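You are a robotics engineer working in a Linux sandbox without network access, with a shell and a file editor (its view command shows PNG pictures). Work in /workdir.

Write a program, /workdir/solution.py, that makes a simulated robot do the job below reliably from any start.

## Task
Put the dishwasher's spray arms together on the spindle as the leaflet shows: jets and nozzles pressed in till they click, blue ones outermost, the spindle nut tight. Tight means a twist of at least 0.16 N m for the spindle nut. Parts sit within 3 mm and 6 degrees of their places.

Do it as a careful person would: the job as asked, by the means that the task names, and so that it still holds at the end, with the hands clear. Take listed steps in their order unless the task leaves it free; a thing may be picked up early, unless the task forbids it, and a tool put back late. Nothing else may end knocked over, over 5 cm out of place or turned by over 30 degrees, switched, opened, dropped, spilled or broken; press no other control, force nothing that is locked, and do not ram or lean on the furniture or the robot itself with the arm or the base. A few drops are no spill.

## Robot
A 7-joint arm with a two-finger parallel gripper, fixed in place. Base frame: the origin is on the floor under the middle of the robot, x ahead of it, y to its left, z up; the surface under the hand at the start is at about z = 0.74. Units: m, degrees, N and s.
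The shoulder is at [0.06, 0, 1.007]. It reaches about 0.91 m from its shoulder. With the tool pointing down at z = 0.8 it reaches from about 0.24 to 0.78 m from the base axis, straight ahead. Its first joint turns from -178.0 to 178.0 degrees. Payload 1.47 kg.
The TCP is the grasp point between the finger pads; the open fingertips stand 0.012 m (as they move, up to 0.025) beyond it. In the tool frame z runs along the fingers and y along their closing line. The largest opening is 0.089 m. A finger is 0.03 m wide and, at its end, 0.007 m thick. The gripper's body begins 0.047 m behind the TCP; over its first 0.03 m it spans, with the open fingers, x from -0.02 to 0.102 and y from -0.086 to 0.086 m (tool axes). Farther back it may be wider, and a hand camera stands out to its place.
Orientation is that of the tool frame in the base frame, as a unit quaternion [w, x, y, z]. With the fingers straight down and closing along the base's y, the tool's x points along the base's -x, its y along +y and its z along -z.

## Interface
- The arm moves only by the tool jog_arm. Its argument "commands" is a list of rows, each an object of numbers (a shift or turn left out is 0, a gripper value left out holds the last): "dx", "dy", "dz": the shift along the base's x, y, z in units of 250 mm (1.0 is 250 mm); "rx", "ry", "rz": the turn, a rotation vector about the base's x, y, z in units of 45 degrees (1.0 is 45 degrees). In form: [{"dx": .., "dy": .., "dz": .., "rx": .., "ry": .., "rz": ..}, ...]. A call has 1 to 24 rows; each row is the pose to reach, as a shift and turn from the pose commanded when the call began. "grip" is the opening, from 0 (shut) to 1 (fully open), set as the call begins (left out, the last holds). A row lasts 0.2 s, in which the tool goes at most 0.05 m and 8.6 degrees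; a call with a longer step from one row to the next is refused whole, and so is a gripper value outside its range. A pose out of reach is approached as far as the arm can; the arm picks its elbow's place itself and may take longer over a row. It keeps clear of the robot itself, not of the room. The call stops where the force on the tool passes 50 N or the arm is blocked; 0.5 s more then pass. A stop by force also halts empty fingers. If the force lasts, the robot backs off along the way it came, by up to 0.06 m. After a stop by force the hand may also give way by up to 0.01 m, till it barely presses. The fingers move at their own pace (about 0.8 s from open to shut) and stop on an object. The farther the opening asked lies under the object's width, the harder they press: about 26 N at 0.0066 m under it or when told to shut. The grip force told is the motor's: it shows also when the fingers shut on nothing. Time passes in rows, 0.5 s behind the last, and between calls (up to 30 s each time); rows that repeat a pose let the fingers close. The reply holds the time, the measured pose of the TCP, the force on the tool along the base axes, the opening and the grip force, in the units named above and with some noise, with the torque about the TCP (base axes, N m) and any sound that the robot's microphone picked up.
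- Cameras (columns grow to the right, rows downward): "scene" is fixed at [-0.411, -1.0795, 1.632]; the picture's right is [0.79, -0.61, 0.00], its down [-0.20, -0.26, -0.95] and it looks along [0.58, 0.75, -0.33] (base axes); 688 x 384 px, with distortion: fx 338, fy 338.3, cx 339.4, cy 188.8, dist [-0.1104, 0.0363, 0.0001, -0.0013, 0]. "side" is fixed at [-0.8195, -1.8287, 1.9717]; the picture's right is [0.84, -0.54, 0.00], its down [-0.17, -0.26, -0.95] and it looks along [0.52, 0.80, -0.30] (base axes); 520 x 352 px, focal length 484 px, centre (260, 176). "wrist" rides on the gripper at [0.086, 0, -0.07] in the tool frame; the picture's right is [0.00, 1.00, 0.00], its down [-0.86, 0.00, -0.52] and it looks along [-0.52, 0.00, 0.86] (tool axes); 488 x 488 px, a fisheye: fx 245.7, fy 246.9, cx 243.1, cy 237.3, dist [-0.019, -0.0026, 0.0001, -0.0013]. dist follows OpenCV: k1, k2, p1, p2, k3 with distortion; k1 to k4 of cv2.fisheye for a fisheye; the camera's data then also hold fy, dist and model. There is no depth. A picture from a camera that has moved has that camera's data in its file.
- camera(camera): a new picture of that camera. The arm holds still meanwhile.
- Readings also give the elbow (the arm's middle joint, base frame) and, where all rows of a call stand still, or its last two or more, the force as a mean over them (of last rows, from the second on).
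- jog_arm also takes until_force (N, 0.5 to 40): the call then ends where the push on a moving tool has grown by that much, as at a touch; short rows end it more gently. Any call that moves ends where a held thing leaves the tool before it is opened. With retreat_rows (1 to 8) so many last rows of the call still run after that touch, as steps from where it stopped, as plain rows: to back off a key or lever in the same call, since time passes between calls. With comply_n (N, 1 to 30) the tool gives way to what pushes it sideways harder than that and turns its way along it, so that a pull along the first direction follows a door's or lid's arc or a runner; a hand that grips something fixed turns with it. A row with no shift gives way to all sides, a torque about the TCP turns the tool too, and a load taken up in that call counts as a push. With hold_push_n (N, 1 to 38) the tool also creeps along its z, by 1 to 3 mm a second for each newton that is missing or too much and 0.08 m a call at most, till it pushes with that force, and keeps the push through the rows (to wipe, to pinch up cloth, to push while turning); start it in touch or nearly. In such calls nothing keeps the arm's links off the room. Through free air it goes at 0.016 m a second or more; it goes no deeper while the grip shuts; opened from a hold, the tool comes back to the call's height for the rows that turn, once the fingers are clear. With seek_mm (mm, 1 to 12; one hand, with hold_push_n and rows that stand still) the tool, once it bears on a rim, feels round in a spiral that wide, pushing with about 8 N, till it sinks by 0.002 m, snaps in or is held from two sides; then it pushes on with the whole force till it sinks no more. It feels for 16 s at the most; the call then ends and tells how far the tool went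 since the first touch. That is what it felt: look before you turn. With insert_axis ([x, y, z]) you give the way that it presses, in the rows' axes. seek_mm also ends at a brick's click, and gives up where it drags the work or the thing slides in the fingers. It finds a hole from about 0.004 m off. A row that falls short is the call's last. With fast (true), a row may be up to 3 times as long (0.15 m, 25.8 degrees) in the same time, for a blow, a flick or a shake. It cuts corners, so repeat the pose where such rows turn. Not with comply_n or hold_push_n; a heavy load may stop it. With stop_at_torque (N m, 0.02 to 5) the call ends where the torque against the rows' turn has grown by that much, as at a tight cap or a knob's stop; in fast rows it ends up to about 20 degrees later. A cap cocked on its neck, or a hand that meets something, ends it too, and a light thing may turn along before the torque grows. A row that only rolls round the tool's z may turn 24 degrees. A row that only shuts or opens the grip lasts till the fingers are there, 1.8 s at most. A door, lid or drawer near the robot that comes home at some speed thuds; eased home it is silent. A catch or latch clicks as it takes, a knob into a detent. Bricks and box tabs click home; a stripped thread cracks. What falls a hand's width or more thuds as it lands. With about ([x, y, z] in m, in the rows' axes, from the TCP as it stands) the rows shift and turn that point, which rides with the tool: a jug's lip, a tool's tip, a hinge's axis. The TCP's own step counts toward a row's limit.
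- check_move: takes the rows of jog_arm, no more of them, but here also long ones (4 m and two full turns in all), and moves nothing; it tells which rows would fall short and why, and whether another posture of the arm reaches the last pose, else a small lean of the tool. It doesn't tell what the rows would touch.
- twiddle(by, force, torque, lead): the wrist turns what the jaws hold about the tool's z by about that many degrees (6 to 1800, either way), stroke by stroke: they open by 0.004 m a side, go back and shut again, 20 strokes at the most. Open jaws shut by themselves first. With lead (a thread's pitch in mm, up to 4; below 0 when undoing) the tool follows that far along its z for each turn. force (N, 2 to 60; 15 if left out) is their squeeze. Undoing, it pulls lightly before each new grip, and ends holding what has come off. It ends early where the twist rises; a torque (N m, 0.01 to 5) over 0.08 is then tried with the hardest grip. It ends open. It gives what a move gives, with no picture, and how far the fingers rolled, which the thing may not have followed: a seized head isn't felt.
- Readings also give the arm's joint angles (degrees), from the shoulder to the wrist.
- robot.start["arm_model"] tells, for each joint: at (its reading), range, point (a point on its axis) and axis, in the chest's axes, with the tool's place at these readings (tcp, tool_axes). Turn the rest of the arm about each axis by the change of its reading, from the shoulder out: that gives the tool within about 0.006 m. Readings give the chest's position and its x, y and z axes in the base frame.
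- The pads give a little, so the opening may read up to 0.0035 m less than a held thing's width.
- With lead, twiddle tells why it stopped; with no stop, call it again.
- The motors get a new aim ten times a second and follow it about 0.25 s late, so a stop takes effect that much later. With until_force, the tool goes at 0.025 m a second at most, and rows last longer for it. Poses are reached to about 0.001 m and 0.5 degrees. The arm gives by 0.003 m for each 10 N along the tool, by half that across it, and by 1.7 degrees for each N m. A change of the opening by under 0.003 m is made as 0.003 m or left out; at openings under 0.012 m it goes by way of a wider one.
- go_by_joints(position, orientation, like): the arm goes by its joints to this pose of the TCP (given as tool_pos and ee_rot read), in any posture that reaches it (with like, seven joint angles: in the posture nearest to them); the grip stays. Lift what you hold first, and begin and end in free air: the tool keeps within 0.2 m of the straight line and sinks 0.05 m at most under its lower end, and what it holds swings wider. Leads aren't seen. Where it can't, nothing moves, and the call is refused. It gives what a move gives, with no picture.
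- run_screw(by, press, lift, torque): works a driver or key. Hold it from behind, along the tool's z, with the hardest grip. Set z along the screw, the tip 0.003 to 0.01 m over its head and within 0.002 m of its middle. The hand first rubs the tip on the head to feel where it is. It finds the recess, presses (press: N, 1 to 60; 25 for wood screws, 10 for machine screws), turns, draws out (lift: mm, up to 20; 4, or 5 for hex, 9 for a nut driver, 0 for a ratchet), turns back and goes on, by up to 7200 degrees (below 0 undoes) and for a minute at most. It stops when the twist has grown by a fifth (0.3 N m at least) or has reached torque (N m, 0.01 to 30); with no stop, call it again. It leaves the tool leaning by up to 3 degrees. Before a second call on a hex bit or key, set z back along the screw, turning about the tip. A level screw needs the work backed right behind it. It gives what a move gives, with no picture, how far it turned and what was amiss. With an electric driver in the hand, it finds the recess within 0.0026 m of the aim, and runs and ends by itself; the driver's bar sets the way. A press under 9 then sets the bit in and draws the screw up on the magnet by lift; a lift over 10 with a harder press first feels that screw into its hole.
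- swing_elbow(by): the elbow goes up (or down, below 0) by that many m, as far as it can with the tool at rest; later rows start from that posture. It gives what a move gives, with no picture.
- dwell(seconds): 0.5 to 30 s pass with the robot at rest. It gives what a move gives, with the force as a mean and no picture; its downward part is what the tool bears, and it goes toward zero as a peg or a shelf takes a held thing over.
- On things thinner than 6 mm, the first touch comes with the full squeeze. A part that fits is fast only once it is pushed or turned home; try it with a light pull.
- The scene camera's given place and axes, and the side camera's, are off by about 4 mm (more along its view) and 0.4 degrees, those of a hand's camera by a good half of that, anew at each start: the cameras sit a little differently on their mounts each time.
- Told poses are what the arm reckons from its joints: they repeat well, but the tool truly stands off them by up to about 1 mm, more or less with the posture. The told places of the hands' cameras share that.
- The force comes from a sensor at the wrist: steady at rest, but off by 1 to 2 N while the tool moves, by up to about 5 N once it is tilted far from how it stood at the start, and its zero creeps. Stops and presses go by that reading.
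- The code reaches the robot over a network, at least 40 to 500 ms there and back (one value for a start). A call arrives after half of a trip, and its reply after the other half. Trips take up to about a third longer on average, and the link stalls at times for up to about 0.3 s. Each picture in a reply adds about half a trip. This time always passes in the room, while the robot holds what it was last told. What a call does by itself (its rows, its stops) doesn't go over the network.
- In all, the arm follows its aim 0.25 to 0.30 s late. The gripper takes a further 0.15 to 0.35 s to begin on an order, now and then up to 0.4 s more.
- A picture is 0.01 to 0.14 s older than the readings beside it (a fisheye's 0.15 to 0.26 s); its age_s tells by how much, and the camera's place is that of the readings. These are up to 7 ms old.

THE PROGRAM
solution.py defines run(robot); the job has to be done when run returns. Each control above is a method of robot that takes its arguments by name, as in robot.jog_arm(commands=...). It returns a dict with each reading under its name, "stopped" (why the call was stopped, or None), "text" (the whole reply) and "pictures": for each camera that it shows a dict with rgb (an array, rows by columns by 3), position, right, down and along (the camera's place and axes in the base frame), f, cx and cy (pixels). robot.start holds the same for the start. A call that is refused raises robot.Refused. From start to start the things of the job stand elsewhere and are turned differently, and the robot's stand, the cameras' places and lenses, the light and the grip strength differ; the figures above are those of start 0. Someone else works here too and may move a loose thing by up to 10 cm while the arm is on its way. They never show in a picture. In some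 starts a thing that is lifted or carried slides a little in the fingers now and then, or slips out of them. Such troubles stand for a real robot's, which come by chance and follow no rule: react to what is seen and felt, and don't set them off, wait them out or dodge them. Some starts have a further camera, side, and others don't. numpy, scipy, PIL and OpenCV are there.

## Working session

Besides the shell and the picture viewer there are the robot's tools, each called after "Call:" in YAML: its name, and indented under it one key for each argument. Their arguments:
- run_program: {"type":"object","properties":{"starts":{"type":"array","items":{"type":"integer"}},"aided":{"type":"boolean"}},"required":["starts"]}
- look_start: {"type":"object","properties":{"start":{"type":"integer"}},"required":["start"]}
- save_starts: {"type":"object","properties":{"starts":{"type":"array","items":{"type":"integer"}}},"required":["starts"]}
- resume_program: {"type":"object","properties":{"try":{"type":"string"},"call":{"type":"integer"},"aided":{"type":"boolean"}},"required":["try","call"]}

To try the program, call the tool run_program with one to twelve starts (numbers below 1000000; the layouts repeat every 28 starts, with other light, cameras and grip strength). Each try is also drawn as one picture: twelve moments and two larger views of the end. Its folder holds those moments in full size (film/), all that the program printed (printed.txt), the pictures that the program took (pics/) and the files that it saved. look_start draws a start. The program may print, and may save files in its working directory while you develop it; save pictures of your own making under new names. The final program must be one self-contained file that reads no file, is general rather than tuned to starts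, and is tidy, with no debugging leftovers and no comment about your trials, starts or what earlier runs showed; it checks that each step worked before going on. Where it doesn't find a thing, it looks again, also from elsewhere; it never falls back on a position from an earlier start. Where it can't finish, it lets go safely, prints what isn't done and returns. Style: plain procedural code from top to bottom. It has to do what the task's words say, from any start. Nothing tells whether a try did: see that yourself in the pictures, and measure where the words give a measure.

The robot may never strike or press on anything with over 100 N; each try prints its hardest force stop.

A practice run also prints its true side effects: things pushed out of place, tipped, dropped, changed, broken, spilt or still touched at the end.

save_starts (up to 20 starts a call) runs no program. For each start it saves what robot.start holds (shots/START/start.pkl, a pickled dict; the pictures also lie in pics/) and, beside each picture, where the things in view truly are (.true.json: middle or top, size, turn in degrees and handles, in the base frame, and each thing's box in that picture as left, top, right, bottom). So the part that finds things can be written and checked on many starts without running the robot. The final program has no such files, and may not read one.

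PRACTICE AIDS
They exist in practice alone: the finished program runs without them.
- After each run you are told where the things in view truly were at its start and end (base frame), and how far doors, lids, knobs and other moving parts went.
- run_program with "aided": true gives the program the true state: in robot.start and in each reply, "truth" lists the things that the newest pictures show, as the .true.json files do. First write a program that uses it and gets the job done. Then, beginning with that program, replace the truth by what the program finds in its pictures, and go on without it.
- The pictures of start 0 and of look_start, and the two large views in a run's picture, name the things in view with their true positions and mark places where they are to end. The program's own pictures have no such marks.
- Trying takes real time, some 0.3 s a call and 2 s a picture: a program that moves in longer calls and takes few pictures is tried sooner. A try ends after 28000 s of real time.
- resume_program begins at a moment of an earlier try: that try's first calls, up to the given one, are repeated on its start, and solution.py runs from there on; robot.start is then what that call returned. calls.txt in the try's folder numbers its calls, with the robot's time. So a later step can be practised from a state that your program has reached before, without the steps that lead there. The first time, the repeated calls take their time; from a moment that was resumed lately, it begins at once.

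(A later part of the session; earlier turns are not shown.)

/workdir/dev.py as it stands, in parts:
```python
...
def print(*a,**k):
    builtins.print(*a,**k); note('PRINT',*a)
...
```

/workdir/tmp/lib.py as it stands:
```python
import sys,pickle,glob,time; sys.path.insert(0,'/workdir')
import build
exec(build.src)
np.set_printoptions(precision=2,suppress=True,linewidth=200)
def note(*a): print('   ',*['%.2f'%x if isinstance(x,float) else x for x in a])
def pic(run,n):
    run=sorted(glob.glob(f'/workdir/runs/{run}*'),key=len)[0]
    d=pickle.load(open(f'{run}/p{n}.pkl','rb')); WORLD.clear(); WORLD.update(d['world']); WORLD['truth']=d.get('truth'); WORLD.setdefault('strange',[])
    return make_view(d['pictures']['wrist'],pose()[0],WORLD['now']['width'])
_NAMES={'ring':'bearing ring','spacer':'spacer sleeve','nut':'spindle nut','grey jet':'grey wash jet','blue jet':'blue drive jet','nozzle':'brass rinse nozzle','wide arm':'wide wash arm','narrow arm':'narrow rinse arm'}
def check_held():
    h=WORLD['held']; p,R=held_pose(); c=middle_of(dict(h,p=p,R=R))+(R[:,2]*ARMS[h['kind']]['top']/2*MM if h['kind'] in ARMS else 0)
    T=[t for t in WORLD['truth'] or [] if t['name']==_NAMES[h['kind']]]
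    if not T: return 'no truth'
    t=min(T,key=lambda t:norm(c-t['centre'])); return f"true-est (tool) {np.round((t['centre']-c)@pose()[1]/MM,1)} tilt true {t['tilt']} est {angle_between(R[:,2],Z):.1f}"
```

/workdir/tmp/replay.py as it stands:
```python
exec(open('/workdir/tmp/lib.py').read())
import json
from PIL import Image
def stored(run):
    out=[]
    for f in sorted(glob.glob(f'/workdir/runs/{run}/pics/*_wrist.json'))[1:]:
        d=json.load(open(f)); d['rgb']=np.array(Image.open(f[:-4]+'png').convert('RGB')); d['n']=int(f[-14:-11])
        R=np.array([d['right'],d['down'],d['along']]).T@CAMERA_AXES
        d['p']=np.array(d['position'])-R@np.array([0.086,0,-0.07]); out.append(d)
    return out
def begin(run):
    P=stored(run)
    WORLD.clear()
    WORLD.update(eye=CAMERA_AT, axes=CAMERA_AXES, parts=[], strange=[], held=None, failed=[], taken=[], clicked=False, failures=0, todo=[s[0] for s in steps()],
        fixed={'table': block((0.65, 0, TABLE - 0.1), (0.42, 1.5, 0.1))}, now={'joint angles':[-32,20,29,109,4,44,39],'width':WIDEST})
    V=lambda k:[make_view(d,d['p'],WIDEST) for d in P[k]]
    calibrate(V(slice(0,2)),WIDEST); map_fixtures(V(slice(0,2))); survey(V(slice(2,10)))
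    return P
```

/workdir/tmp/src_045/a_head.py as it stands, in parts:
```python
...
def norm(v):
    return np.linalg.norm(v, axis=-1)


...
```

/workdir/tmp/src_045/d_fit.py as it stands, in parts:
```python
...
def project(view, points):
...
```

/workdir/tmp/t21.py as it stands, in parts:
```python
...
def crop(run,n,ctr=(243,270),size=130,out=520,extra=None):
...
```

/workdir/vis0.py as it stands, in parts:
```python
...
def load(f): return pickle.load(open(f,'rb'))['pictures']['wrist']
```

Call:
run_program:
  starts: [400003,400008,400013,400018,400023,400028,400033,400038,400043,400048]

```text
start 400003: the program ran to its end; ended at 1230 s after 541 calls; force stops 0; side effects: none; picture: runs/045_start400003/film.png
truly, at the start (base frame, m): bearing ring middle [0.646, -0.311, 0.745], turned -175.0 degrees; wide wash arm middle [0.433, 0.105, 0.752], turned 3.0 degrees; spacer sleeve middle [0.607, -0.251, 0.752], turned 14.0 degrees; narrow rinse arm middle [0.745, -0.106, 0.749], turned 103.0 degrees; blue drive jet middle [0.593, 0.345, 0.749], turned 175.0 degrees; grey wash jet middle [0.593, -0.115, 0.749], turned 91.0 degrees; grey wash jet middle [0.69, 0.297, 0.749], turned 7.0 degrees; grey wash jet middle [0.432, 0.164, 0.749], turned 67.0 degrees; grey wash jet middle [0.542, 0.306, 0.749], turned -111.0 degrees; blue drive jet middle [0.754, 0.124, 0.749], turned 62.0 degrees; brass rinse nozzle middle [0.709, 0.355, 0.747], turned -69.0 degrees; brass rinse nozzle middle [0.453, 0.212, 0.747], turned -168.0 degrees; brass rinse nozzle middle [0.594, 0.028, 0.747], turned -118.0 degrees; spindle nut middle [0.634, -0.373, 0.749], turned -138.0 degrees
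truly, at the end (base frame, m): bearing ring middle [0.651, -0.055, 0.78], turned -134.0 degrees; wide wash arm middle [0.65, -0.055, 0.797], turned -90.0 degrees; spacer sleeve middle [0.65, -0.055, 0.821], turned 39.0 degrees; narrow rinse arm middle [0.65, -0.055, 0.842], turned 61.0 degrees; blue drive jet middle [0.65, 0.095, 0.805], turned 174.0 degrees; grey wash jet middle [0.65, -0.155, 0.805], turned -124.0 degrees; grey wash jet middle [0.65, -0.005, 0.805], turned -165.0 degrees; grey wash jet middle [0.65, 0.045, 0.805], turned 169.0 degrees; blue drive jet middle [0.65, -0.205, 0.805], turned -105.0 degrees; brass rinse nozzle middle [0.68, -0.002, 0.849], turned 138.0 degrees; brass rinse nozzle middle [0.711, 0.054, 0.849], turned 117.0 degrees; brass rinse nozzle middle [0.621, -0.107, 0.849], turned 129.0 degrees; brass rinse nozzle middle [0.589, -0.164, 0.849], turned -137.0 degrees; spindle nut middle [0.65, -0.055, 0.861], turned -107.0 degrees
grey jet: the wide arm is not to be seen on the spindle
blue jet: the wide arm is not to be seen on the spindle

start 400008: the program ran to its end; ended at 1141 s after 542 calls; force stops 0; side effects: none; picture: runs/045_start400008/film.png
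truly, at the start (base frame, m): bearing ring middle [0.459, -0.454, 0.745], turned 16.0 degrees; wide wash arm middle [0.519, -0.226, 0.752], turned -89.0 degrees; spacer sleeve middle [0.407, -0.228, 0.752], turned 156.0 degrees; narrow rinse arm middle [0.717, -0.284, 0.749], turned -93.0 degrees; blue drive jet middle [0.664, -0.11, 0.749], turned -27.0 degrees; grey wash jet middle [0.583, -0.058, 0.749], turned -177.0 degrees; grey wash jet middle [0.664, 0.171, 0.749], turned 47.0 degrees; grey wash jet middle [0.445, 0.002, 0.749], turned 37.0 degrees; grey wash jet middle [0.819, 0.11, 0.749], turned 9.0 degrees; brass rinse nozzle middle [0.623, -0.298, 0.747], turned -172.0 degrees; brass rinse nozzle middle [0.591, 0.185, 0.747], turned -63.0 degrees; brass rinse nozzle middle [0.578, -0.003, 0.747], turned 42.0 degrees; spindle nut middle [0.631, -0.366, 0.749], turned 73.0 degrees; red knob middle [0.55, 0.285, 0.754], turned -90.0 degrees
truly, at the end (base frame, m): wide wash arm middle [0.65, -0.205, 0.797], turned -90.0 degrees; spacer sleeve middle [0.65, -0.205, 0.821], turned 167.0 degrees; narrow rinse arm middle [0.65, -0.205, 0.842], turned -119.0 degrees; blue drive jet middle [0.65, -0.055, 0.805], turned -146.0 degrees; grey wash jet middle [0.651, -0.305, 0.805], turned -122.0 degrees; grey wash jet middle [0.65, -0.155, 0.805], turned -177.0 degrees; grey wash jet middle [0.65, -0.105, 0.805], turned 80.0 degrees; blue drive jet middle [0.651, -0.355, 0.805], turned -118.0 degrees; brass rinse nozzle middle [0.621, -0.257, 0.849], turned 108.0 degrees; brass rinse nozzle middle [0.589, -0.313, 0.849], turned -151.0 degrees; brass rinse nozzle middle [0.712, -0.096, 0.849], turned 98.0 degrees; brass rinse nozzle middle [0.68, -0.152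, 0.849], turned 137.0 degrees; spindle nut middle [0.65, -0.205, 0.861], turned 42.0 degrees; red knob middle [0.55, 0.285, 0.754], turned -90.0 degrees
wide arm: the nut is no longer where it was

start 400013: the program ran to its end; ended at 1289 s after 614 calls; force stops 0; side effects: none; picture: runs/045_start400013/film.png
truly, at the start (base frame, m): bearing ring middle [0.551, -0.264, 0.745], turned -126.0 degrees; wide wash arm middle [0.487, -0.146, 0.752], turned -14.0 degrees; spacer sleeve middle [0.4, -0.255, 0.752], turned -4.0 degrees; narrow rinse arm middle [0.749, -0.173, 0.749], turned 82.0 degrees; blue drive jet middle [0.717, 0.054, 0.749], turned 123.0 degrees; grey wash jet middle [0.549, -0.014, 0.749], turned 168.0 degrees; grey wash jet middle [0.576, 0.036, 0.749], turned -2.0 degrees; grey wash jet middle [0.794, 0.258, 0.749], turned 3.0 degrees; grey wash jet middle [0.632, -0.01, 0.749], turned 56.0 degrees; blue drive jet middle [0.874, 0.175, 0.749], turned 46.0 degrees; brass rinse nozzle middle [0.464, 0.169, 0.747], turned 154.0 degrees; brass rinse nozzle middle [0.599, 0.097, 0.747], turned 37.0 degrees; brass rinse nozzle middle [0.677, -0.037, 0.747], turned 47.0 degrees; spindle nut middle [0.662, -0.296, 0.749], turned 178.0 degrees
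truly, at the end (base frame, m): bearing ring middle [0.65, -0.105, 0.78], turned -92.0 degrees; wide wash arm middle [0.65, -0.105, 0.797], turned 90.0 degrees; spacer sleeve middle [0.65, -0.105, 0.821], turned 17.0 degrees; narrow rinse arm middle [0.65, -0.105, 0.842], turned 60.0 degrees; blue drive jet middle [0.65, 0.045, 0.805], turned -162.0 degrees; grey wash jet middle [0.65, -0.055, 0.805], turned -169.0 degrees; grey wash jet middle [0.65, -0.005, 0.805], turned -165.0 degrees; grey wash jet middle [0.65, -0.205, 0.805], turned -130.0 degrees; blue drive jet middle [0.65, -0.255, 0.805], turned -103.0 degrees; brass rinse nozzle middle [0.62, -0.157, 0.849], turned 122.0 degrees; brass rinse nozzle middle [0.713, 0.004, 0.849], turned 69.0 degrees; brass rinse nozzle middle [0.68, -0.053, 0.849], turned 154.0 degrees; brass rinse nozzle middle [0.588, -0.213, 0.849], turned -74.0 degrees; spindle nut middle [0.65, -0.105, 0.861], turned -173.0 degrees
ring: the ring is no longer where it was
wide arm: stopped in row 1: the held thing left the tool; the commanded pose is now the measured one
nozzle: the nozzle does not find its hole

start 400018: the program ran to its end; ended at 1147 s after 512 calls; force stops 0; side effects: none; picture: runs/045_start400018/film.png
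truly, at the start (base frame, m): bearing ring middle [0.664, -0.273, 0.745], turned 11.0 degrees; wide wash arm middle [0.532, -0.011, 0.752], turned -89.0 degrees; spacer sleeve middle [0.81, -0.323, 0.752], turned -163.0 degrees; narrow rinse arm middle [0.702, -0.064, 0.749], turned 57.0 degrees; blue drive jet middle [0.582, 0.199, 0.749], turned 173.0 degrees; grey wash jet middle [0.623, 0.368, 0.749], turned -123.0 degrees; grey wash jet middle [0.745, 0.121, 0.749], turned -72.0 degrees; grey wash jet middle [0.631, 0.114, 0.749], turned -132.0 degrees; grey wash jet middle [0.478, 0.294, 0.749], turned 108.0 degrees; blue drive jet middle [0.469, -0.03, 0.749], turned -90.0 degrees; brass rinse nozzle middle [0.686, 0.159, 0.747], turned -168.0 degrees; brass rinse nozzle middle [0.541, 0.398, 0.747], turned 28.0 degrees; brass rinse nozzle middle [0.42, 0.08, 0.747], turned -169.0 degrees; brass rinse nozzle middle [0.425, 0.18, 0.747], turned 101.0 degrees; spindle nut middle [0.58, -0.294, 0.749], turned 73.0 degrees
truly, at the end (base frame, m): bearing ring middle [0.65, -0.005, 0.78], turned 54.0 degrees; wide wash arm middle [0.65, -0.005, 0.797], turned -91.0 degrees; spacer sleeve middle [0.651, -0.005, 0.821], turned 179.0 degrees; narrow rinse arm middle [0.65, -0.004, 0.842], turned 60.0 degrees; blue drive jet middle [0.648, -0.155, 0.805], turned 42.0 degrees; grey wash jet middle [0.652, 0.095, 0.805], turned 172.0 degrees; grey wash jet middle [0.649, -0.105, 0.805], turned 156.0 degrees; grey wash jet middle [0.651, 0.045, 0.805], turned -136.0 degrees; grey wash jet middle [0.65, -0.055, 0.805], turned -171.0 degrees; blue drive jet middle [0.652, 0.145, 0.805], turned 177.0 degrees; brass rinse nozzle middle [0.68, 0.048, 0.849], turned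 168.0 degrees; brass rinse nozzle middle [0.588, -0.113, 0.849], turned -92.0 degrees; brass rinse nozzle middle [0.712, 0.104, 0.849], turned 112.0 degrees; brass rinse nozzle middle [0.62, -0.057, 0.849], turned 131.0 degrees; spindle nut middle [0.65, -0.005, 0.861], turned -105.0 degrees
blue jet: the blue jet is no longer where it was

start 400023: the program ran to its end; ended at 1246 s after 515 calls; force stops 0; side effects: none; picture: runs/045_start400023/film.png
truly, at the start (base frame, m): bearing ring middle [0.692, -0.274, 0.745], turned 93.0 degrees; wide wash arm middle [0.451, -0.166, 0.752], turned -97.0 degrees; spacer sleeve middle [0.538, -0.256, 0.752], turned -138.0 degrees; narrow rinse arm middle [0.763, -0.183, 0.749], turned 83.0 degrees; blue drive jet middle [0.603, 0.012, 0.749], turned -167.0 degrees; grey wash jet middle [0.701, -0.16, 0.751], turned -39.0 degrees; grey wash jet middle [0.755, 0.193, 0.749], turned -77.0 degrees; grey wash jet middle [0.648, -0.026, 0.749], turned -42.0 degrees; grey wash jet middle [0.819, 0.17, 0.749], turned 35.0 degrees; blue drive jet middle [0.589, -0.235, 0.749], turned 159.0 degrees; brass rinse nozzle middle [0.562, -0.19, 0.747], turned -58.0 degrees; brass rinse nozzle middle [0.48, 0.118, 0.747], turned 60.0 degrees; brass rinse nozzle middle [0.613, -0.088, 0.747], turned 95.0 degrees; brass rinse nozzle middle [0.494, 0.06, 0.747], turned -102.0 degrees; spindle nut middle [0.704, -0.484, 0.749], turned -87.0 degrees
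truly, at the end (base frame, m): bearing ring middle [0.65, -0.155, 0.78], turned 126.0 degrees; wide wash arm middle [0.651, -0.155, 0.797], turned -90.0 degrees; spacer sleeve middle [0.65, -0.155, 0.821], turned -123.0 degrees; narrow rinse arm middle [0.65, -0.155, 0.842], turned 60.0 degrees; blue drive jet middle [0.65, -0.005, 0.805], turned -140.0 degrees; grey wash jet middle [0.65, -0.055, 0.805], turned 178.0 degrees; grey wash jet middle [0.65, -0.105, 0.805], turned -164.0 degrees; grey wash jet middle [0.651, -0.255, 0.805], turned -172.0 degrees; blue drive jet middle [0.651, -0.305, 0.805], turned 163.0 degrees; brass rinse nozzle middle [0.712, -0.046, 0.849], turned 73.0 degrees; brass rinse nozzle middle [0.62, -0.207, 0.849], turned 133.0 degrees; brass rinse nozzle middle [0.588, -0.263, 0.849], turned -85.0 degrees; brass rinse nozzle middle [0.68, -0.102, 0.849], turned 156.0 degrees; spindle nut middle [0.65, -0.155, 0.861], turned -51.0 degrees; red knob middle [0.55, 0.335, 0.754], turned -90.0 degrees

start 400028: the program ran to its end; ended at 1089 s after 494 calls; force stops 0; side effects: none; picture: runs/045_start400028/film.png
truly, at the start (base frame, m): bearing ring middle [0.683, -0.37, 0.745], turned -170.0 degrees; wide wash arm middle [0.443, -0.178, 0.752], turned 57.0 degrees; spacer sleeve middle [0.651, -0.27, 0.752], turned -109.0 degrees; narrow rinse arm middle [0.75, -0.014, 0.749], turned -81.0 degrees; blue drive jet middle [0.396, 0.084, 0.749], turned 138.0 degrees; grey wash jet middle [0.603, 0.119, 0.749], turned 82.0 degrees; grey wash jet middle [0.451, 0.214, 0.749], turned -51.0 degrees; grey wash jet middle [0.681, 0.151, 0.749], turned -104.0 degrees; grey wash jet middle [0.542, 0.049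, 0.749], turned 95.0 degrees; blue drive jet middle [0.709, 0.39, 0.749], turned -69.0 degrees; brass rinse nozzle middle [0.588, 0.052, 0.747], turned 179.0 degrees; brass rinse nozzle middle [0.516, 0.25, 0.747], turned 161.0 degrees; brass rinse nozzle middle [0.526, 0.111, 0.747], turned 162.0 degrees; brass rinse nozzle middle [0.761, 0.376, 0.747], turned 70.0 degrees; spindle nut middle [0.637, -0.089, 0.749], turned 137.0 degrees
truly, at the end (base frame, m): bearing ring middle [0.65, -0.006, 0.78], turned -108.0 degrees; wide wash arm middle [0.65, -0.005, 0.797], turned 89.0 degrees; spacer sleeve middle [0.65, -0.005, 0.821], turned -81.0 degrees; narrow rinse arm middle [0.65, -0.005, 0.842], turned -119.0 degrees; blue drive jet middle [0.653, 0.145, 0.805], turned 176.0 degrees; grey wash jet middle [0.649, -0.105, 0.805], turned -147.0 degrees; grey wash jet middle [0.651, 0.045, 0.805], turned -164.0 degrees; grey wash jet middle [0.652, 0.095, 0.805], turned -102.0 degrees; grey wash jet middle [0.65, -0.055, 0.805], turned 176.0 degrees; blue drive jet middle [0.648, -0.155, 0.805], turned 178.0 degrees; brass rinse nozzle middle [0.711, 0.105, 0.849], turned 145.0 degrees; brass rinse nozzle middle [0.621, -0.057, 0.849], turned 140.0 degrees; brass rinse nozzle middle [0.679, 0.048, 0.849], turned 140.0 degrees; brass rinse nozzle middle [0.589, -0.114, 0.849], turned -111.0 degrees; spindle nut middle [0.65, -0.005, 0.861], turned 134.0 degrees
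wide arm: the grey jet is no longer where it was

start 400033: the program ran to its end; ended at 1026 s after 436 calls; force stops 0; side effects: none; picture: runs/045_start400033/film.png
truly, at the start (base frame, m): bearing ring middle [0.726, -0.446, 0.745], turned -50.0 degrees; wide wash arm middle [0.489, 0.087, 0.752], turned 0.0 degrees; spacer sleeve middle [0.506, -0.32, 0.752], turned -65.0 degrees; narrow rinse arm middle [0.718, -0.159, 0.749], turned -104.0 degrees; blue drive jet middle [0.779, 0.15, 0.749], turned -67.0 degrees; grey wash jet middle [0.509, 0.172, 0.749], turned 131.0 degrees; grey wash jet middle [0.475, 0.283, 0.749], turned -6.0 degrees; grey wash jet middle [0.515, -0.009, 0.749], turned -96.0 degrees; grey wash jet middle [0.756, 0.059, 0.749], turned -173.0 degrees; blue drive jet middle [0.483, -0.157, 0.749], turned -38.0 degrees; brass rinse nozzle middle [0.556, -0.02, 0.747], turned -12.0 degrees; brass rinse nozzle middle [0.677, 0.347, 0.747], turned -71.0 degrees; brass rinse nozzle middle [0.446, 0.213, 0.747], turned -76.0 degrees; spindle nut middle [0.571, -0.271, 0.749], turned 16.0 degrees
truly, at the end (base frame, m): bearing ring middle [0.651, -0.055, 0.78], turned 22.0 degrees; wide wash arm middle [0.651, -0.055, 0.797], turned -91.0 degrees; spacer sleeve middle [0.65, -0.055, 0.821], turned -25.0 degrees; narrow rinse arm middle [0.65, -0.054, 0.842], turned -119.0 degrees; blue drive jet middle [0.649, -0.205, 0.805], turned 178.0 degrees; grey wash jet middle [0.652, 0.045, 0.805], turned 151.0 degrees; grey wash jet middle [0.651, -0.005, 0.805], turned 142.0 degrees; grey wash jet middle [0.649, -0.155, 0.805], turned -145.0 degrees; blue drive jet middle [0.653, 0.095, 0.805], turned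 -157.0 degrees; brass rinse nozzle middle [0.621, -0.107, 0.849], turned 115.0 degrees; brass rinse nozzle middle [0.712, 0.055, 0.849], turned 110.0 degrees; brass rinse nozzle middle [0.589, -0.163, 0.849], turned -82.0 degrees; brass rinse nozzle middle [0.68, -0.002, 0.849], turned 166.0 degrees; spindle nut middle [0.65, -0.055, 0.861], turned 47.0 degrees

start 400038: the program ran to its end; ended at 1027 s after 446 calls; force stops 0; side effects: none; picture: runs/045_start400038/film.png
truly, at the start (base frame, m): bearing ring middle [0.609, -0.318, 0.745], turned 7.0 degrees; wide wash arm middle [0.525, -0.176, 0.752], turned 93.0 degrees; spacer sleeve middle [0.575, -0.412, 0.752], turned 128.0 degrees; narrow rinse arm middle [0.777, -0.149, 0.749], turned -85.0 degrees; blue drive jet middle [0.33, -0.102, 0.749], turned 102.0 degrees; grey wash jet middle [0.407, -0.008, 0.749], turned 81.0 degrees; grey wash jet middle [0.401, -0.073, 0.749], turned -145.0 degrees; grey wash jet middle [0.463, 0.067, 0.749], turned 47.0 degrees; grey wash jet middle [0.674, 0.188, 0.749], turned -139.0 degrees; blue drive jet middle [0.708, -0.124, 0.749], turned 125.0 degrees; brass rinse nozzle middle [0.626, -0.123, 0.747], turned -1.0 degrees; spindle nut middle [0.752, -0.412, 0.749], turned -150.0 degrees
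truly, at the end (base frame, m): wide wash arm middle [0.65, -0.205, 0.797], turned 90.0 degrees; spacer sleeve middle [0.65, -0.205, 0.821], turned 158.0 degrees; narrow rinse arm middle [0.65, -0.205, 0.842], turned -120.0 degrees; blue drive jet middle [0.649, -0.055, 0.805], turned -155.0 degrees; grey wash jet middle [0.649, -0.105, 0.805], turned -158.0 degrees; grey wash jet middle [0.65, -0.155, 0.805], turned -179.0 degrees; grey wash jet middle [0.651, -0.305, 0.805], turned -158.0 degrees; blue drive jet middle [0.651, -0.355, 0.805], turned -156.0 degrees; brass rinse nozzle middle [0.68, -0.153, 0.849], turned 178.0 degrees; brass rinse nozzle middle [0.712, -0.096, 0.849], turned 114.0 degrees; brass rinse nozzle middle [0.62, -0.257, 0.849], turned -151.0 degrees; brass rinse nozzle middle [0.588, -0.313, 0.849], turned -149.0 degrees; spindle nut middle [0.65, -0.205, 0.861], turned 163.0 degrees; red knob middle [0.55, 0.285, 0.754], turned -90.0 degrees

start 400043: the program ran to its end; ended at 1070 s after 474 calls; force stops 0; side effects: none; picture: runs/045_start400043/film.png
truly, at the start (base frame, m): bearing ring middle [0.705, -0.278, 0.745], turned 98.0 degrees; wide wash arm middle [0.603, -0.186, 0.752], turned -92.0 degrees; spacer sleeve middle [0.562, -0.409, 0.752], turned -74.0 degrees; narrow rinse arm middle [0.81, -0.155, 0.749], turned -90.0 degrees; blue drive jet middle [0.516, 0.212, 0.749], turned 160.0 degrees; grey wash jet middle [0.695, 0.193, 0.749], turned -45.0 degrees; grey wash jet middle [0.703, -0.021, 0.749], turned 165.0 degrees; grey wash jet middle [0.897, 0.095, 0.749], turned 6.0 degrees; grey wash jet middle [0.676, -0.065, 0.749], turned -133.0 degrees; blue drive jet middle [0.693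, -0.224, 0.749], turned -36.0 degrees; brass rinse nozzle middle [0.702, 0.238, 0.747], turned 139.0 degrees; brass rinse nozzle middle [0.77, -0.113, 0.748], turned -123.0 degrees; brass rinse nozzle middle [0.535, 0.088, 0.747], turned 40.0 degrees; brass rinse nozzle middle [0.517, -0.084, 0.747], turned -120.0 degrees; spindle nut middle [0.48, -0.176, 0.749], turned 86.0 degrees
truly, at the end (base frame, m): bearing ring middle [0.701, -0.155, 0.78], turned 134.0 degrees; wide wash arm middle [0.7, -0.155, 0.797], turned -90.0 degrees; spacer sleeve middle [0.7, -0.155, 0.821], turned -42.0 degrees; narrow rinse arm middle [0.7, -0.155, 0.842], turned -119.0 degrees; blue drive jet middle [0.7, -0.005, 0.805], turned -166.0 degrees; grey wash jet middle [0.7, -0.055, 0.805], turned 46.0 degrees; grey wash jet middle [0.701, -0.255, 0.805], turned 177.0 degrees; grey wash jet middle [0.7, -0.105, 0.805], turned 165.0 degrees; blue drive jet middle [0.701, -0.305, 0.805], turned -165.0 degrees; brass rinse nozzle middle [0.639, -0.264, 0.849], turned -114.0 degrees; brass rinse nozzle middle [0.73, -0.102, 0.849], turned 157.0 degrees; brass rinse nozzle middle [0.761, -0.045, 0.849], turned 102.0 degrees; brass rinse nozzle middle [0.671, -0.207, 0.849], turned 115.0 degrees; spindle nut middle [0.7, -0.155, 0.861], turned 88.0 degrees
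wide arm: the grey jet is no longer where it was

start 400048: the program ran to its end; ended at 1118 s after 460 calls; force stops 0; side effects: none; picture: runs/045_start400048/film.png
truly, at the start (base frame, m): bearing ring middle [0.455, -0.332, 0.745], turned -78.0 degrees; wide wash arm middle [0.535, -0.105, 0.752], turned -90.0 degrees; spacer sleeve middle [0.53, -0.448, 0.752], turned -62.0 degrees; narrow rinse arm middle [0.646, -0.351, 0.749], turned 92.0 degrees; blue drive jet middle [0.688, 0.024, 0.749], turned 8.0 degrees; grey wash jet middle [0.701, 0.072, 0.749], turned -143.0 degrees; grey wash jet middle [0.709, -0.018, 0.749], turned -105.0 degrees; grey wash jet middle [0.411, -0.062, 0.749], turned 61.0 degrees; grey wash jet middle [0.692, -0.156, 0.749], turned 75.0 degrees; blue drive jet middle [0.472, -0.173, 0.749], turned 95.0 degrees; brass rinse nozzle middle [0.614, 0.011, 0.747], turned -175.0 degrees; brass rinse nozzle middle [0.668, 0.257, 0.747], turned 178.0 degrees; brass rinse nozzle middle [0.449, 0.153, 0.747], turned 139.0 degrees; spindle nut middle [0.59, -0.187, 0.749], turned 82.0 degrees
truly, at the end (base frame, m): bearing ring middle [0.65, -0.105, 0.78], turned -42.0 degrees; wide wash arm middle [0.65, -0.105, 0.797], turned -90.0 degrees; spacer sleeve middle [0.65, -0.105, 0.821], turned -27.0 degrees; narrow rinse arm middle [0.65, -0.105, 0.842], turned 60.0 degrees; blue drive jet middle [0.652, -0.255, 0.805], turned -171.0 degrees; grey wash jet middle [0.65, -0.005, 0.805], turned -165.0 degrees; grey wash jet middle [0.651, -0.205, 0.805], turned 151.0 degrees; grey wash jet middle [0.65, -0.055, 0.805], turned 167.0 degrees; blue drive jet middle [0.649, 0.045, 0.805], turned -161.0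 degrees; brass rinse nozzle middle [0.62, -0.157, 0.849], turned 153.0 degrees; brass rinse nozzle middle [0.712, 0.004, 0.849], turned 75.0 degrees; brass rinse nozzle middle [0.588, -0.214, 0.849], turned -108.0 degrees; brass rinse nozzle middle [0.68, -0.053, 0.849], turned 144.0 degrees; spindle nut middle [0.65, -0.105, 0.861], turned 87.0 degrees
```

```bash
cd /workdir; for r in runs/045_*; do echo $r; grep -n "twiddle" $r/calls.txt | cut -c1-260; done; tail -5 runs/045_start400003/calls.txt | cut -c1-250; ls runs/045_start400003 runs/045_start400003/film; cat tmp/mont.py
```

```text
runs/045_start400003
526:526 1131.3 s twiddle
528:528 1196.0 s twiddle
530:530 1222.3 s twiddle
runs/045_start400008
521:521 1032.9 s twiddle
523:523 1096.5 s twiddle
525:525 1131.2 s twiddle
runs/045_start400013
598:598 1191.8 s twiddle
600:600 1256.3 s twiddle
602:602 1281.8 s twiddle
runs/045_start400018
494:494 1033.1 s twiddle
496:496 1100.2 s twiddle
498:498 1138.1 s twiddle
runs/045_start400023
495:495 1146.6 s twiddle
497:497 1210.3 s twiddle
499:499 1236.6 s twiddle
runs/045_start400028
481:481 992.2 s twiddle
483:483 1056.9 s twiddle
485:485 1082.8 s twiddle
runs/045_start400033
423:423 926.6 s twiddle
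425:425 991.9 s twiddle
427:427 1018.4 s twiddle
runs/045_start400038
435:435 930.0 s twiddle
437:437 994.4 s twiddle
439:439 1018.7 s twiddle
runs/045_start400043
461:461 973.8 s twiddle
463:463 1036.8 s twiddle
465:465 1062.1 s twiddle
runs/045_start400048
448:448 1016.9 s twiddle
450:450 1082.6 s twiddle
452:452 1109.0 s twiddle
531 1222.5 s camera
532 1224.1 s jog_arm
533 1225.8 s dwell
534 1227.1 s jog_arm
535 1229.7 s go_by_joints
runs/045_start400003:
calls.txt
film
film.png
pics
printed.txt
solution.py

runs/045_start400003/film:
00_0s.png
01_52s.png
02_81s.png
03_164s.png
04_209s.png
05_297s.png
06_371s.png
07_512s.png
08_638s.png
09_880s.png
10_1030s.png
11_1230s.png
import sys,glob
from PIL import Image, ImageDraw
run=sys.argv[1]; ns=[int(a) for a in sys.argv[3:]]; cols=min(4,len(ns))
W=Image.new('RGB',(488*cols,400*((len(ns)+cols-1)//cols)))
for i,n in enumerate(ns):
    im=Image.open(f'/workdir/runs/{run}/pics/{n:03d}_wrist.png').convert('RGB').crop((0,0,488,400)); ImageDraw.Draw(im).text((5,5),str(n),fill='yellow')
    W.paste(im,(i%cols*488,i//cols*400))
W.save(sys.argv[2])
```

View /workdir/runs/045_start400013/film.png

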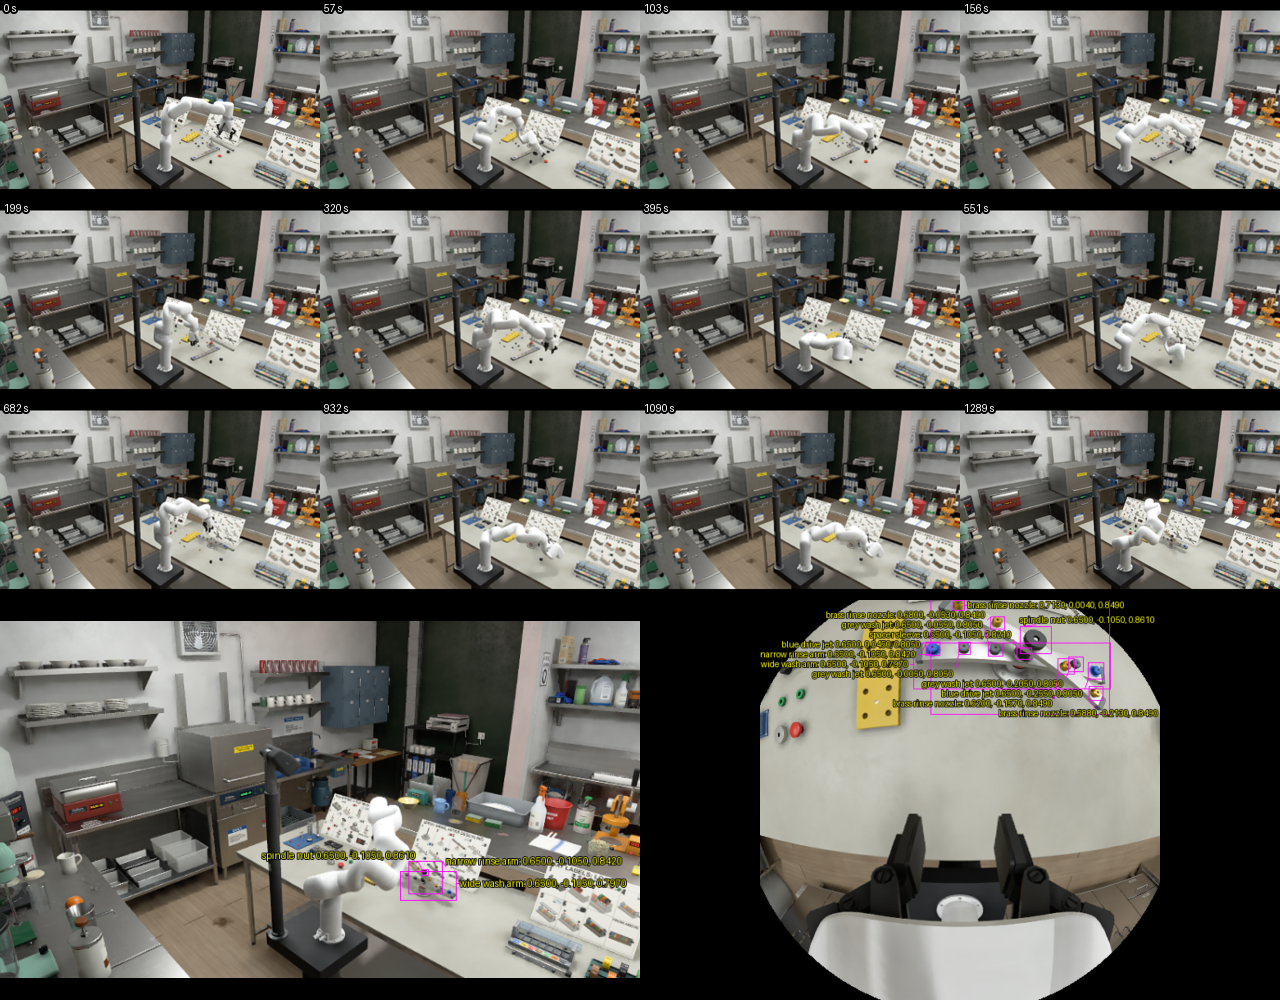

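```bash
cd /workdir; cat > tmp/t100.py <<'E'
exec(open('/workdir/tmp/replay.py').read())
from PIL import ImageDraw
SP={'400003':(0.65,-0.055),'400008':(0.65,-0.205),'400013':(0.65,-0.105),'400018':(0.65,-0.005),'400023':(0.65,-0.155),'400028':(0.65,-0.005),'400033':(0.65,-0.055),'400038':(0.65,-0.205),'400043':(0.7,-0.155),'400048':(0.65,-0.105)}
W=Image.new('RGB',(1600,1500))
for k,(s,(x,y)) in enumerate(SP.items()):
    fs=[]
    for f in sorted(glob.glob(f'/workdir/runs/045_start{s}/pics/*_wrist.json'))[1:]:
        d=json.load(open(f))
        if norm(np.array(d['position'])-[x-0.03,y,1.06])<0.01: fs.append(f)
    print(s,[f[-14:-11] for f in fs])
    f=fs[-1]; d=json.load(open(f)); v=dict(d,eye=np.array(d['position']),axes=np.array([d['right'],d['down'],d['along']]))
    c=project(v,np.array([x,y,0.82])); im=Image.open(f[:-4]+'png').convert('RGB').crop((int(c[0])-160,int(c[1])-60,int(c[0])+160,int(c[1])+60)).resize((800,300),Image.BICUBIC)
    ImageDraw.Draw(im).text((5,5),s,fill='red'); W.paste(im,(k%2*800,k//2*300))
W.save('tmp/o.png')
E
python3 tmp/t100.py
```

```text
400003 ['229', '336', '379', '564']
400008 ['387', '559']
400013 ['375', '589', '637']
400018 ['273', '294', '318', '354', '384', '537']
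400023 ['336', '521']
400028 ['328', '514']
400033 ['282', '457']
400038 ['293', '449']
400043 ['339', '492']
400048 ['337', '484']
```

View /workdir/tmp/o.png

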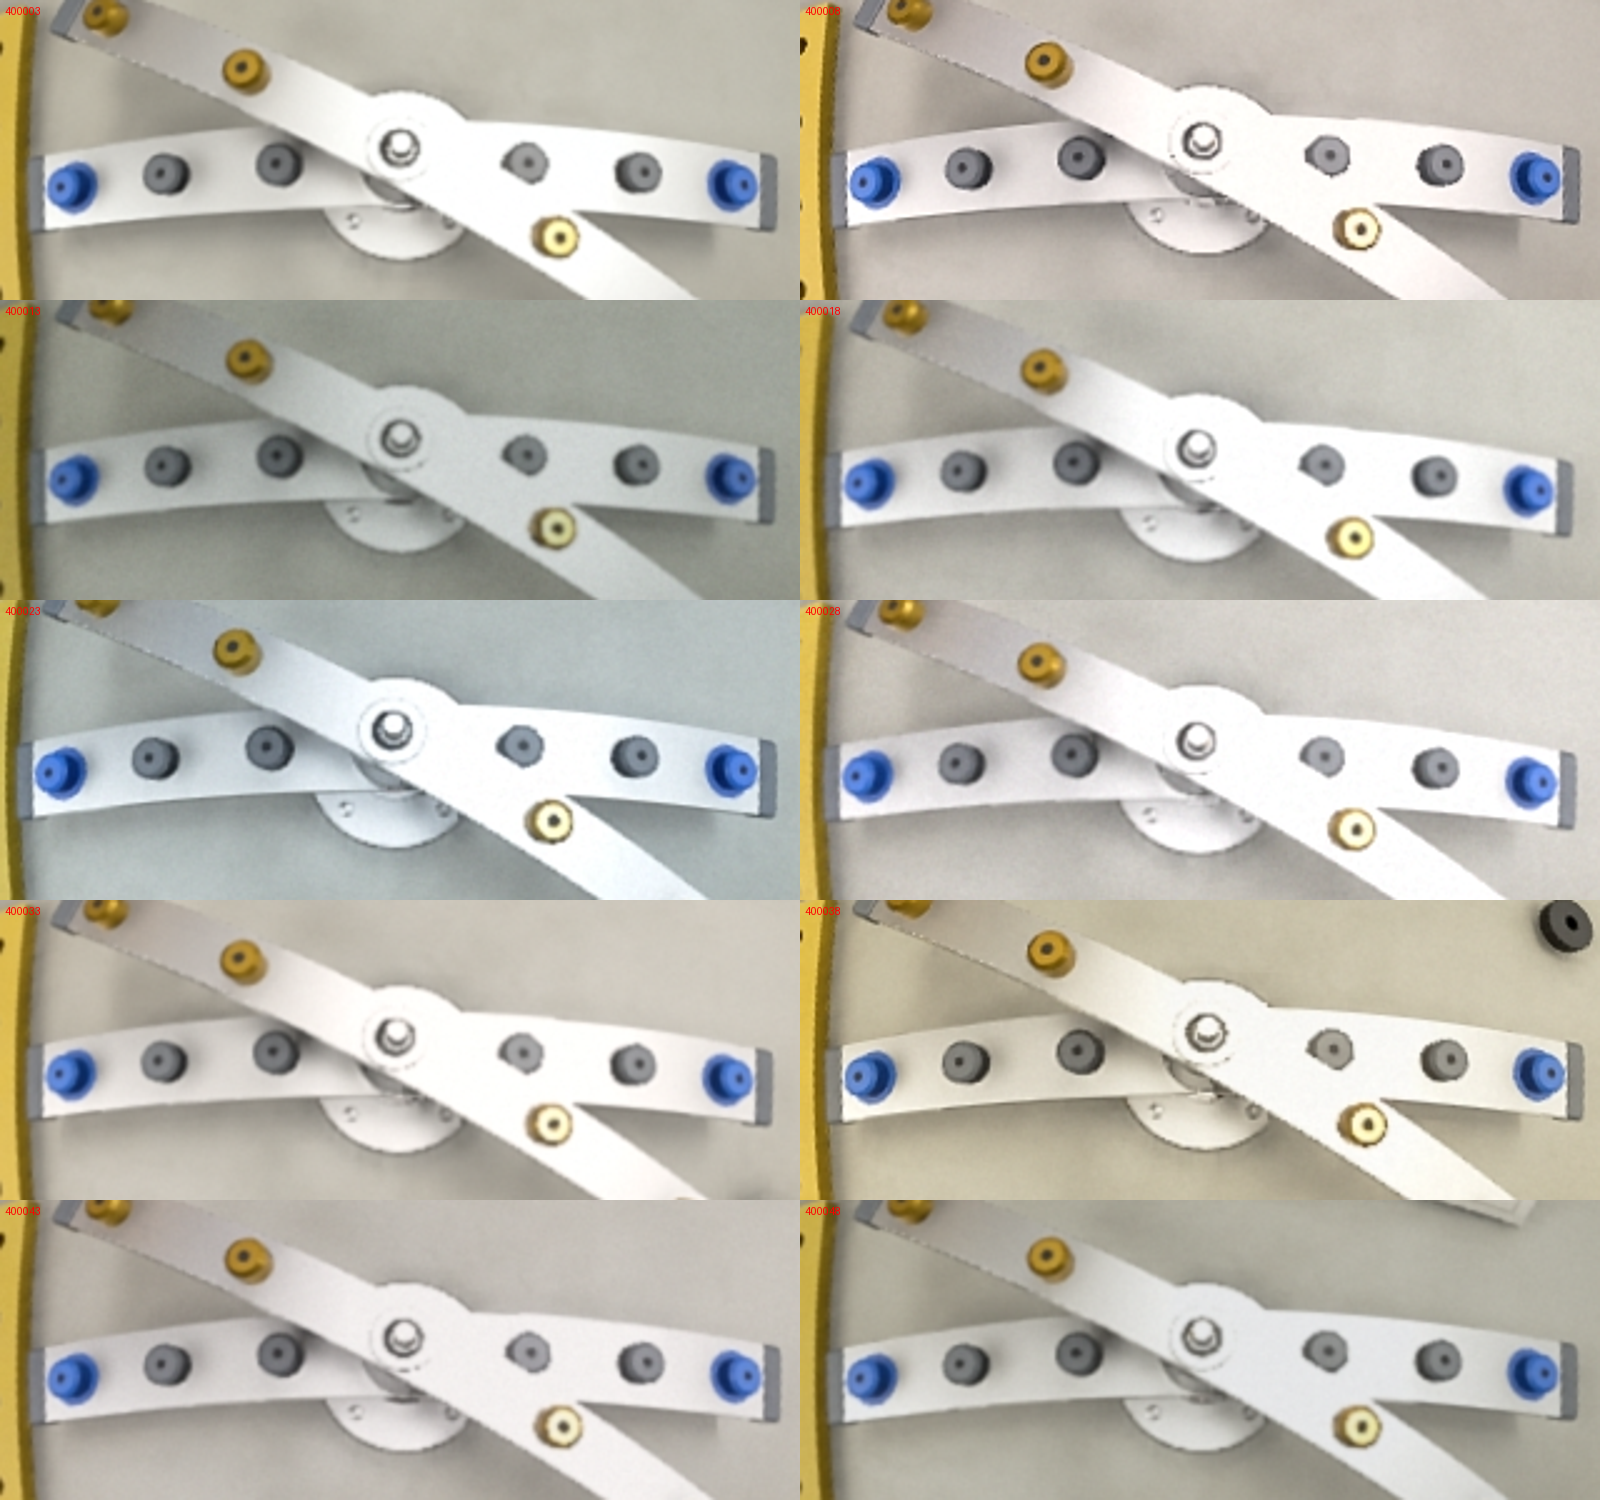

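```bash
cd /workdir; cat runs/045_start400013/printed.txt; grep -n "dwell" runs/045_start400013/calls.txt runs/045_start400003/calls.txt; python3 - <<'E'
import json,glob
for run,lo,hi in (('045_start400013',20,200),('045_start400003',205,230),('045_start400003',320,337)):
    print(run,[ (int(f[-14:-11]),[round(x,2) for x in json.load(open(f))['position']]) for f in sorted(glob.glob(f'runs/{run}/pics/*_wrist.json')) if lo<=int(f[-14:-11])<=hi])
E
```

```text
ring: the ring is no longer where it was
wide arm: stopped in row 1: the held thing left the tool; the commanded pose is now the measured one
nozzle: the nozzle does not find its hole
runs/045_start400013/calls.txt:31:31 60.8 s dwell
runs/045_start400013/calls.txt:122:122 264.7 s dwell
runs/045_start400013/calls.txt:523:523 1004.8 s dwell
runs/045_start400013/calls.txt:605:605 1284.8 s dwell
runs/045_start400003/calls.txt:184:184 422.9 s dwell
runs/045_start400003/calls.txt:275:275 603.6 s dwell
runs/045_start400003/calls.txt:533:533 1225.8 s dwell
045_start400013 [(21, [0.48, 0.04, 1.03]), (24, [0.48, -0.18, 1.03]), (26, [0.48, -0.4, 1.03]), (30, [0.57, -0.26, 0.94]), (34, [0.57, -0.26, 0.88]), (36, [0.57, -0.26, 0.94]), (42, [0.68, -0.4, 1.03]), (44, [0.68, -0.18, 1.03]), (47, [0.68, 0.04, 1.03]), (49, [0.68, 0.24, 1.03]), (51, [0.48, 0.24, 1.03]), (54, [0.48, 0.04, 1.03]), (56, [0.48, -0.19, 1.03]), (58, [0.48, -0.41, 1.03]), (63, [0.53, -0.35, 0.94]), (67, [0.53, -0.35, 0.88]), (74, [0.67, -0.09, 1.02]), (86, [0.75, -0.3, 0.9]), (89, [0.75, -0.3, 0.83]), (95, [0.59, -0.31, 0.87]), (104, [0.58, -0.08, 0.9]), (108, [0.58, -0.08, 0.84]), (113, [0.43, -0.06, 0.87]), (120, [0.54, 0.02, 0.9]), (123, [0.54, 0.02, 0.84]), (129, [0.39, 0.01, 0.87]), (136, [0.74, 0.03, 0.9]), (139, [0.73, 0.03, 0.84]), (150, [0.68, -0.4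, 1.03]), (152, [0.68, -0.18, 1.03]), (155, [0.68, 0.04, 1.03]), (157, [0.68, 0.23, 1.03]), (159, [0.48, 0.23, 1.03]), (161, [0.48, 0.04, 1.03]), (163, [0.48, -0.18, 1.03]), (165, [0.48, -0.4, 1.03]), (170, [0.46, -0.14, 0.93]), (173, [0.46, -0.14, 0.87]), (181, [0.65, -0.13, 1.01]), (193, [0.65, -0.03, 0.9]), (196, [0.65, -0.03, 0.84])]
045_start400003 [(205, [0.58, 0.29, 0.89]), (208, [0.58, 0.28, 0.83]), (215, [0.57, -0.18, 0.93]), (221, [0.61, -0.27, 0.86]), (229, [0.62, -0.05, 1.06])]
045_start400003 [(327, [0.6, -0.27, 0.87]), (336, [0.62, -0.05, 1.06])]
```

```bash
cd /workdir; python3 tmp/mont.py 045_start400013 tmp/o.png 136 139 47 155; python3 tmp/mont.py 045_start400003 tmp/o2.png 215 221 229 327; sed -n 110,124p runs/045_start400013/calls.txt
```

```text
110 242.0 s jog_arm
111 244.4 s jog_arm
112 248.9 s go_by_joints
113 249.0 s camera
114 250.3 s jog_arm
115 252.8 s jog_arm
116 252.9 s camera
117 254.4 s jog_arm
118 257.6 s jog_arm
119 260.5 s jog_arm
120 262.3 s go_by_joints
121 263.1 s jog_arm
122 264.7 s dwell
123 266.3 s jog_arm
124 268.4 s jog_arm
```

View /workdir/tmp/o.png

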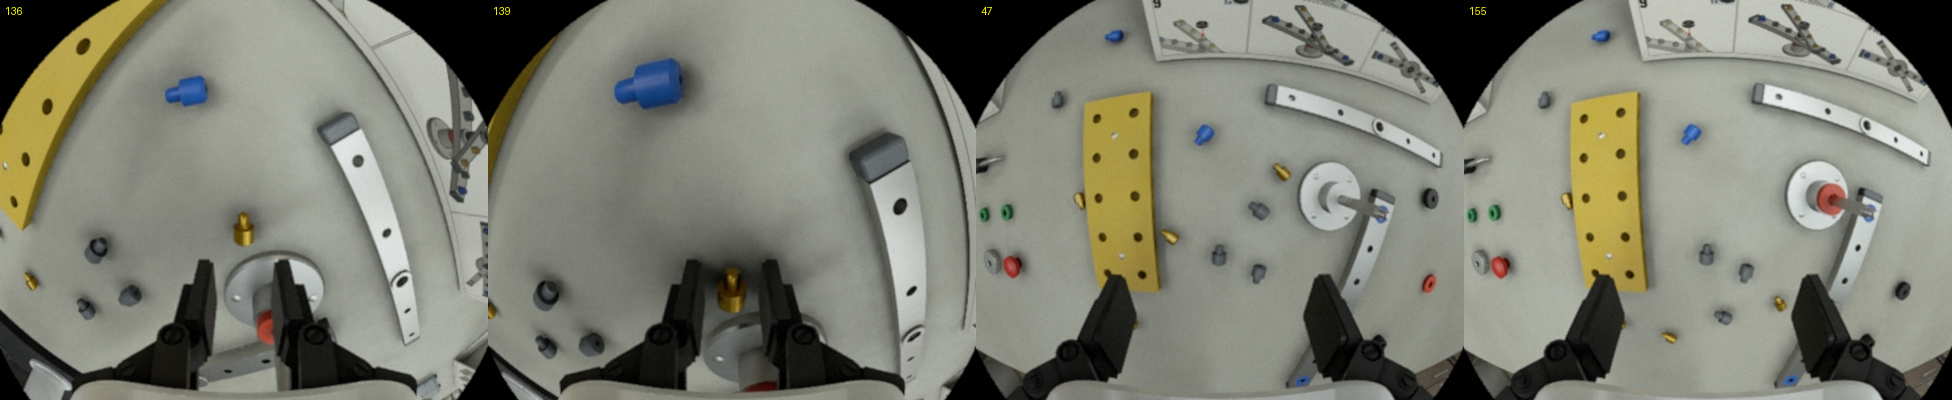

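View /workdir/tmp/o2.png

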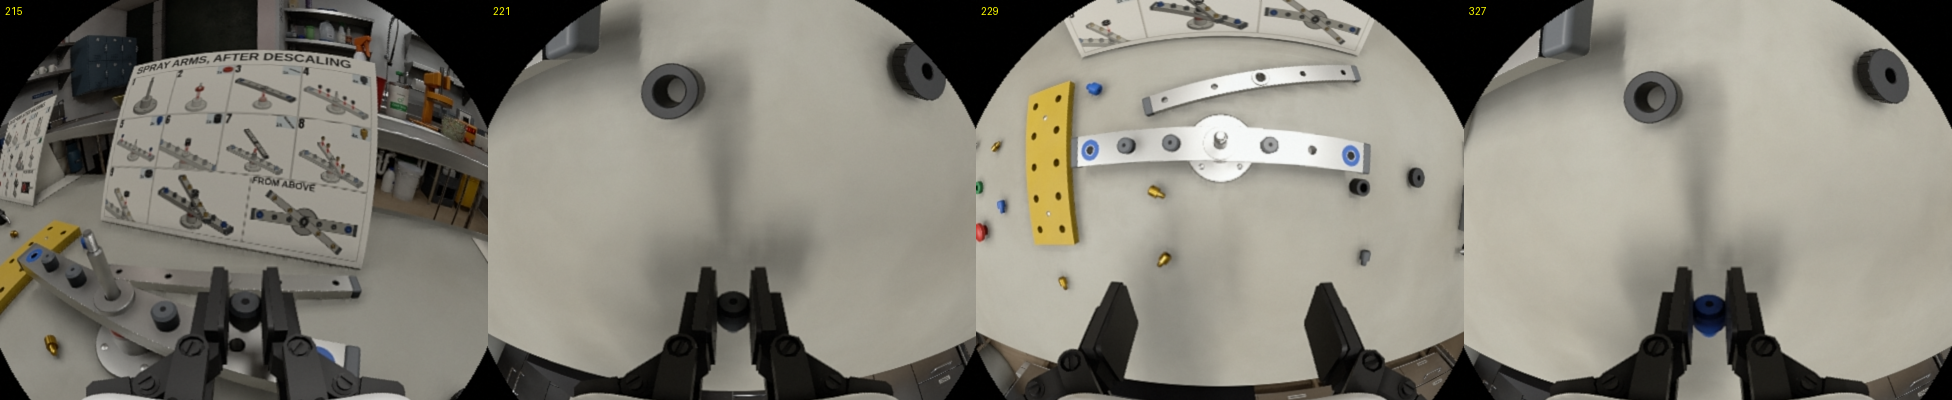

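```bash
cd /workdir; cmp solution.py runs/045_start400048/solution.py && echo same; for r in runs/041_*; do grep "'torque': 0.28" $r/log.txt | tail -1 | sed 's/.*w[0-9.]* //' | cut -c1-260; done; cat runs/045_*/printed.txt | sort | uniq -c; grep -n "#" solution.py | grep -v "# ----"; grep -niE "trial|earlier run|start [0-9]|debug|truth|aided" solution.py
```

```text
same
the twist at the wrist rose to the torque asked for ['fingers rolled: 132.0', 'strokes: 3']
the twist at the wrist rose to the torque asked for ['fingers rolled: 131.0', 'strokes: 3']
the twist at the wrist rose to the torque asked for ['fingers rolled: 132.0', 'strokes: 3']
the twist at the wrist rose to the torque asked for ['fingers rolled: 133.0', 'strokes: 3']
the twist at the wrist rose to the torque asked for ['fingers rolled: 183.0', 'strokes: 4']
the twist at the wrist rose to the torque asked for ['fingers rolled: 133.0', 'strokes: 3']
the twist at the wrist rose to the torque asked for ['fingers rolled: 141.0', 'strokes: 3']
the twist at the wrist rose to the torque asked for ['fingers rolled: 133.0', 'strokes: 3']
the twist at the wrist rose to the torque asked for ['fingers rolled: 132.0', 'strokes: 4']
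the twist at the wrist rose to the torque asked for ['fingers rolled: 183.0', 'strokes: 4']
the twist at the wrist rose to the torque asked for ['fingers rolled: 139.0', 'strokes: 3']
the twist at the wrist rose to the torque asked for ['fingers rolled: 132.0', 'strokes: 4']
      1 blue jet: the blue jet is no longer where it was
      1 blue jet: the wide arm is not to be seen on the spindle
      1 grey jet: the wide arm is not to be seen on the spindle
      1 nozzle: the nozzle does not find its hole
      1 ring: the ring is no longer where it was
      1 wide arm: stopped in row 1: the held thing left the tool; the commanded pose is now the measured one
      2 wide arm: the grey jet is no longer where it was
      1 wide arm: the nut is no longer where it was
```

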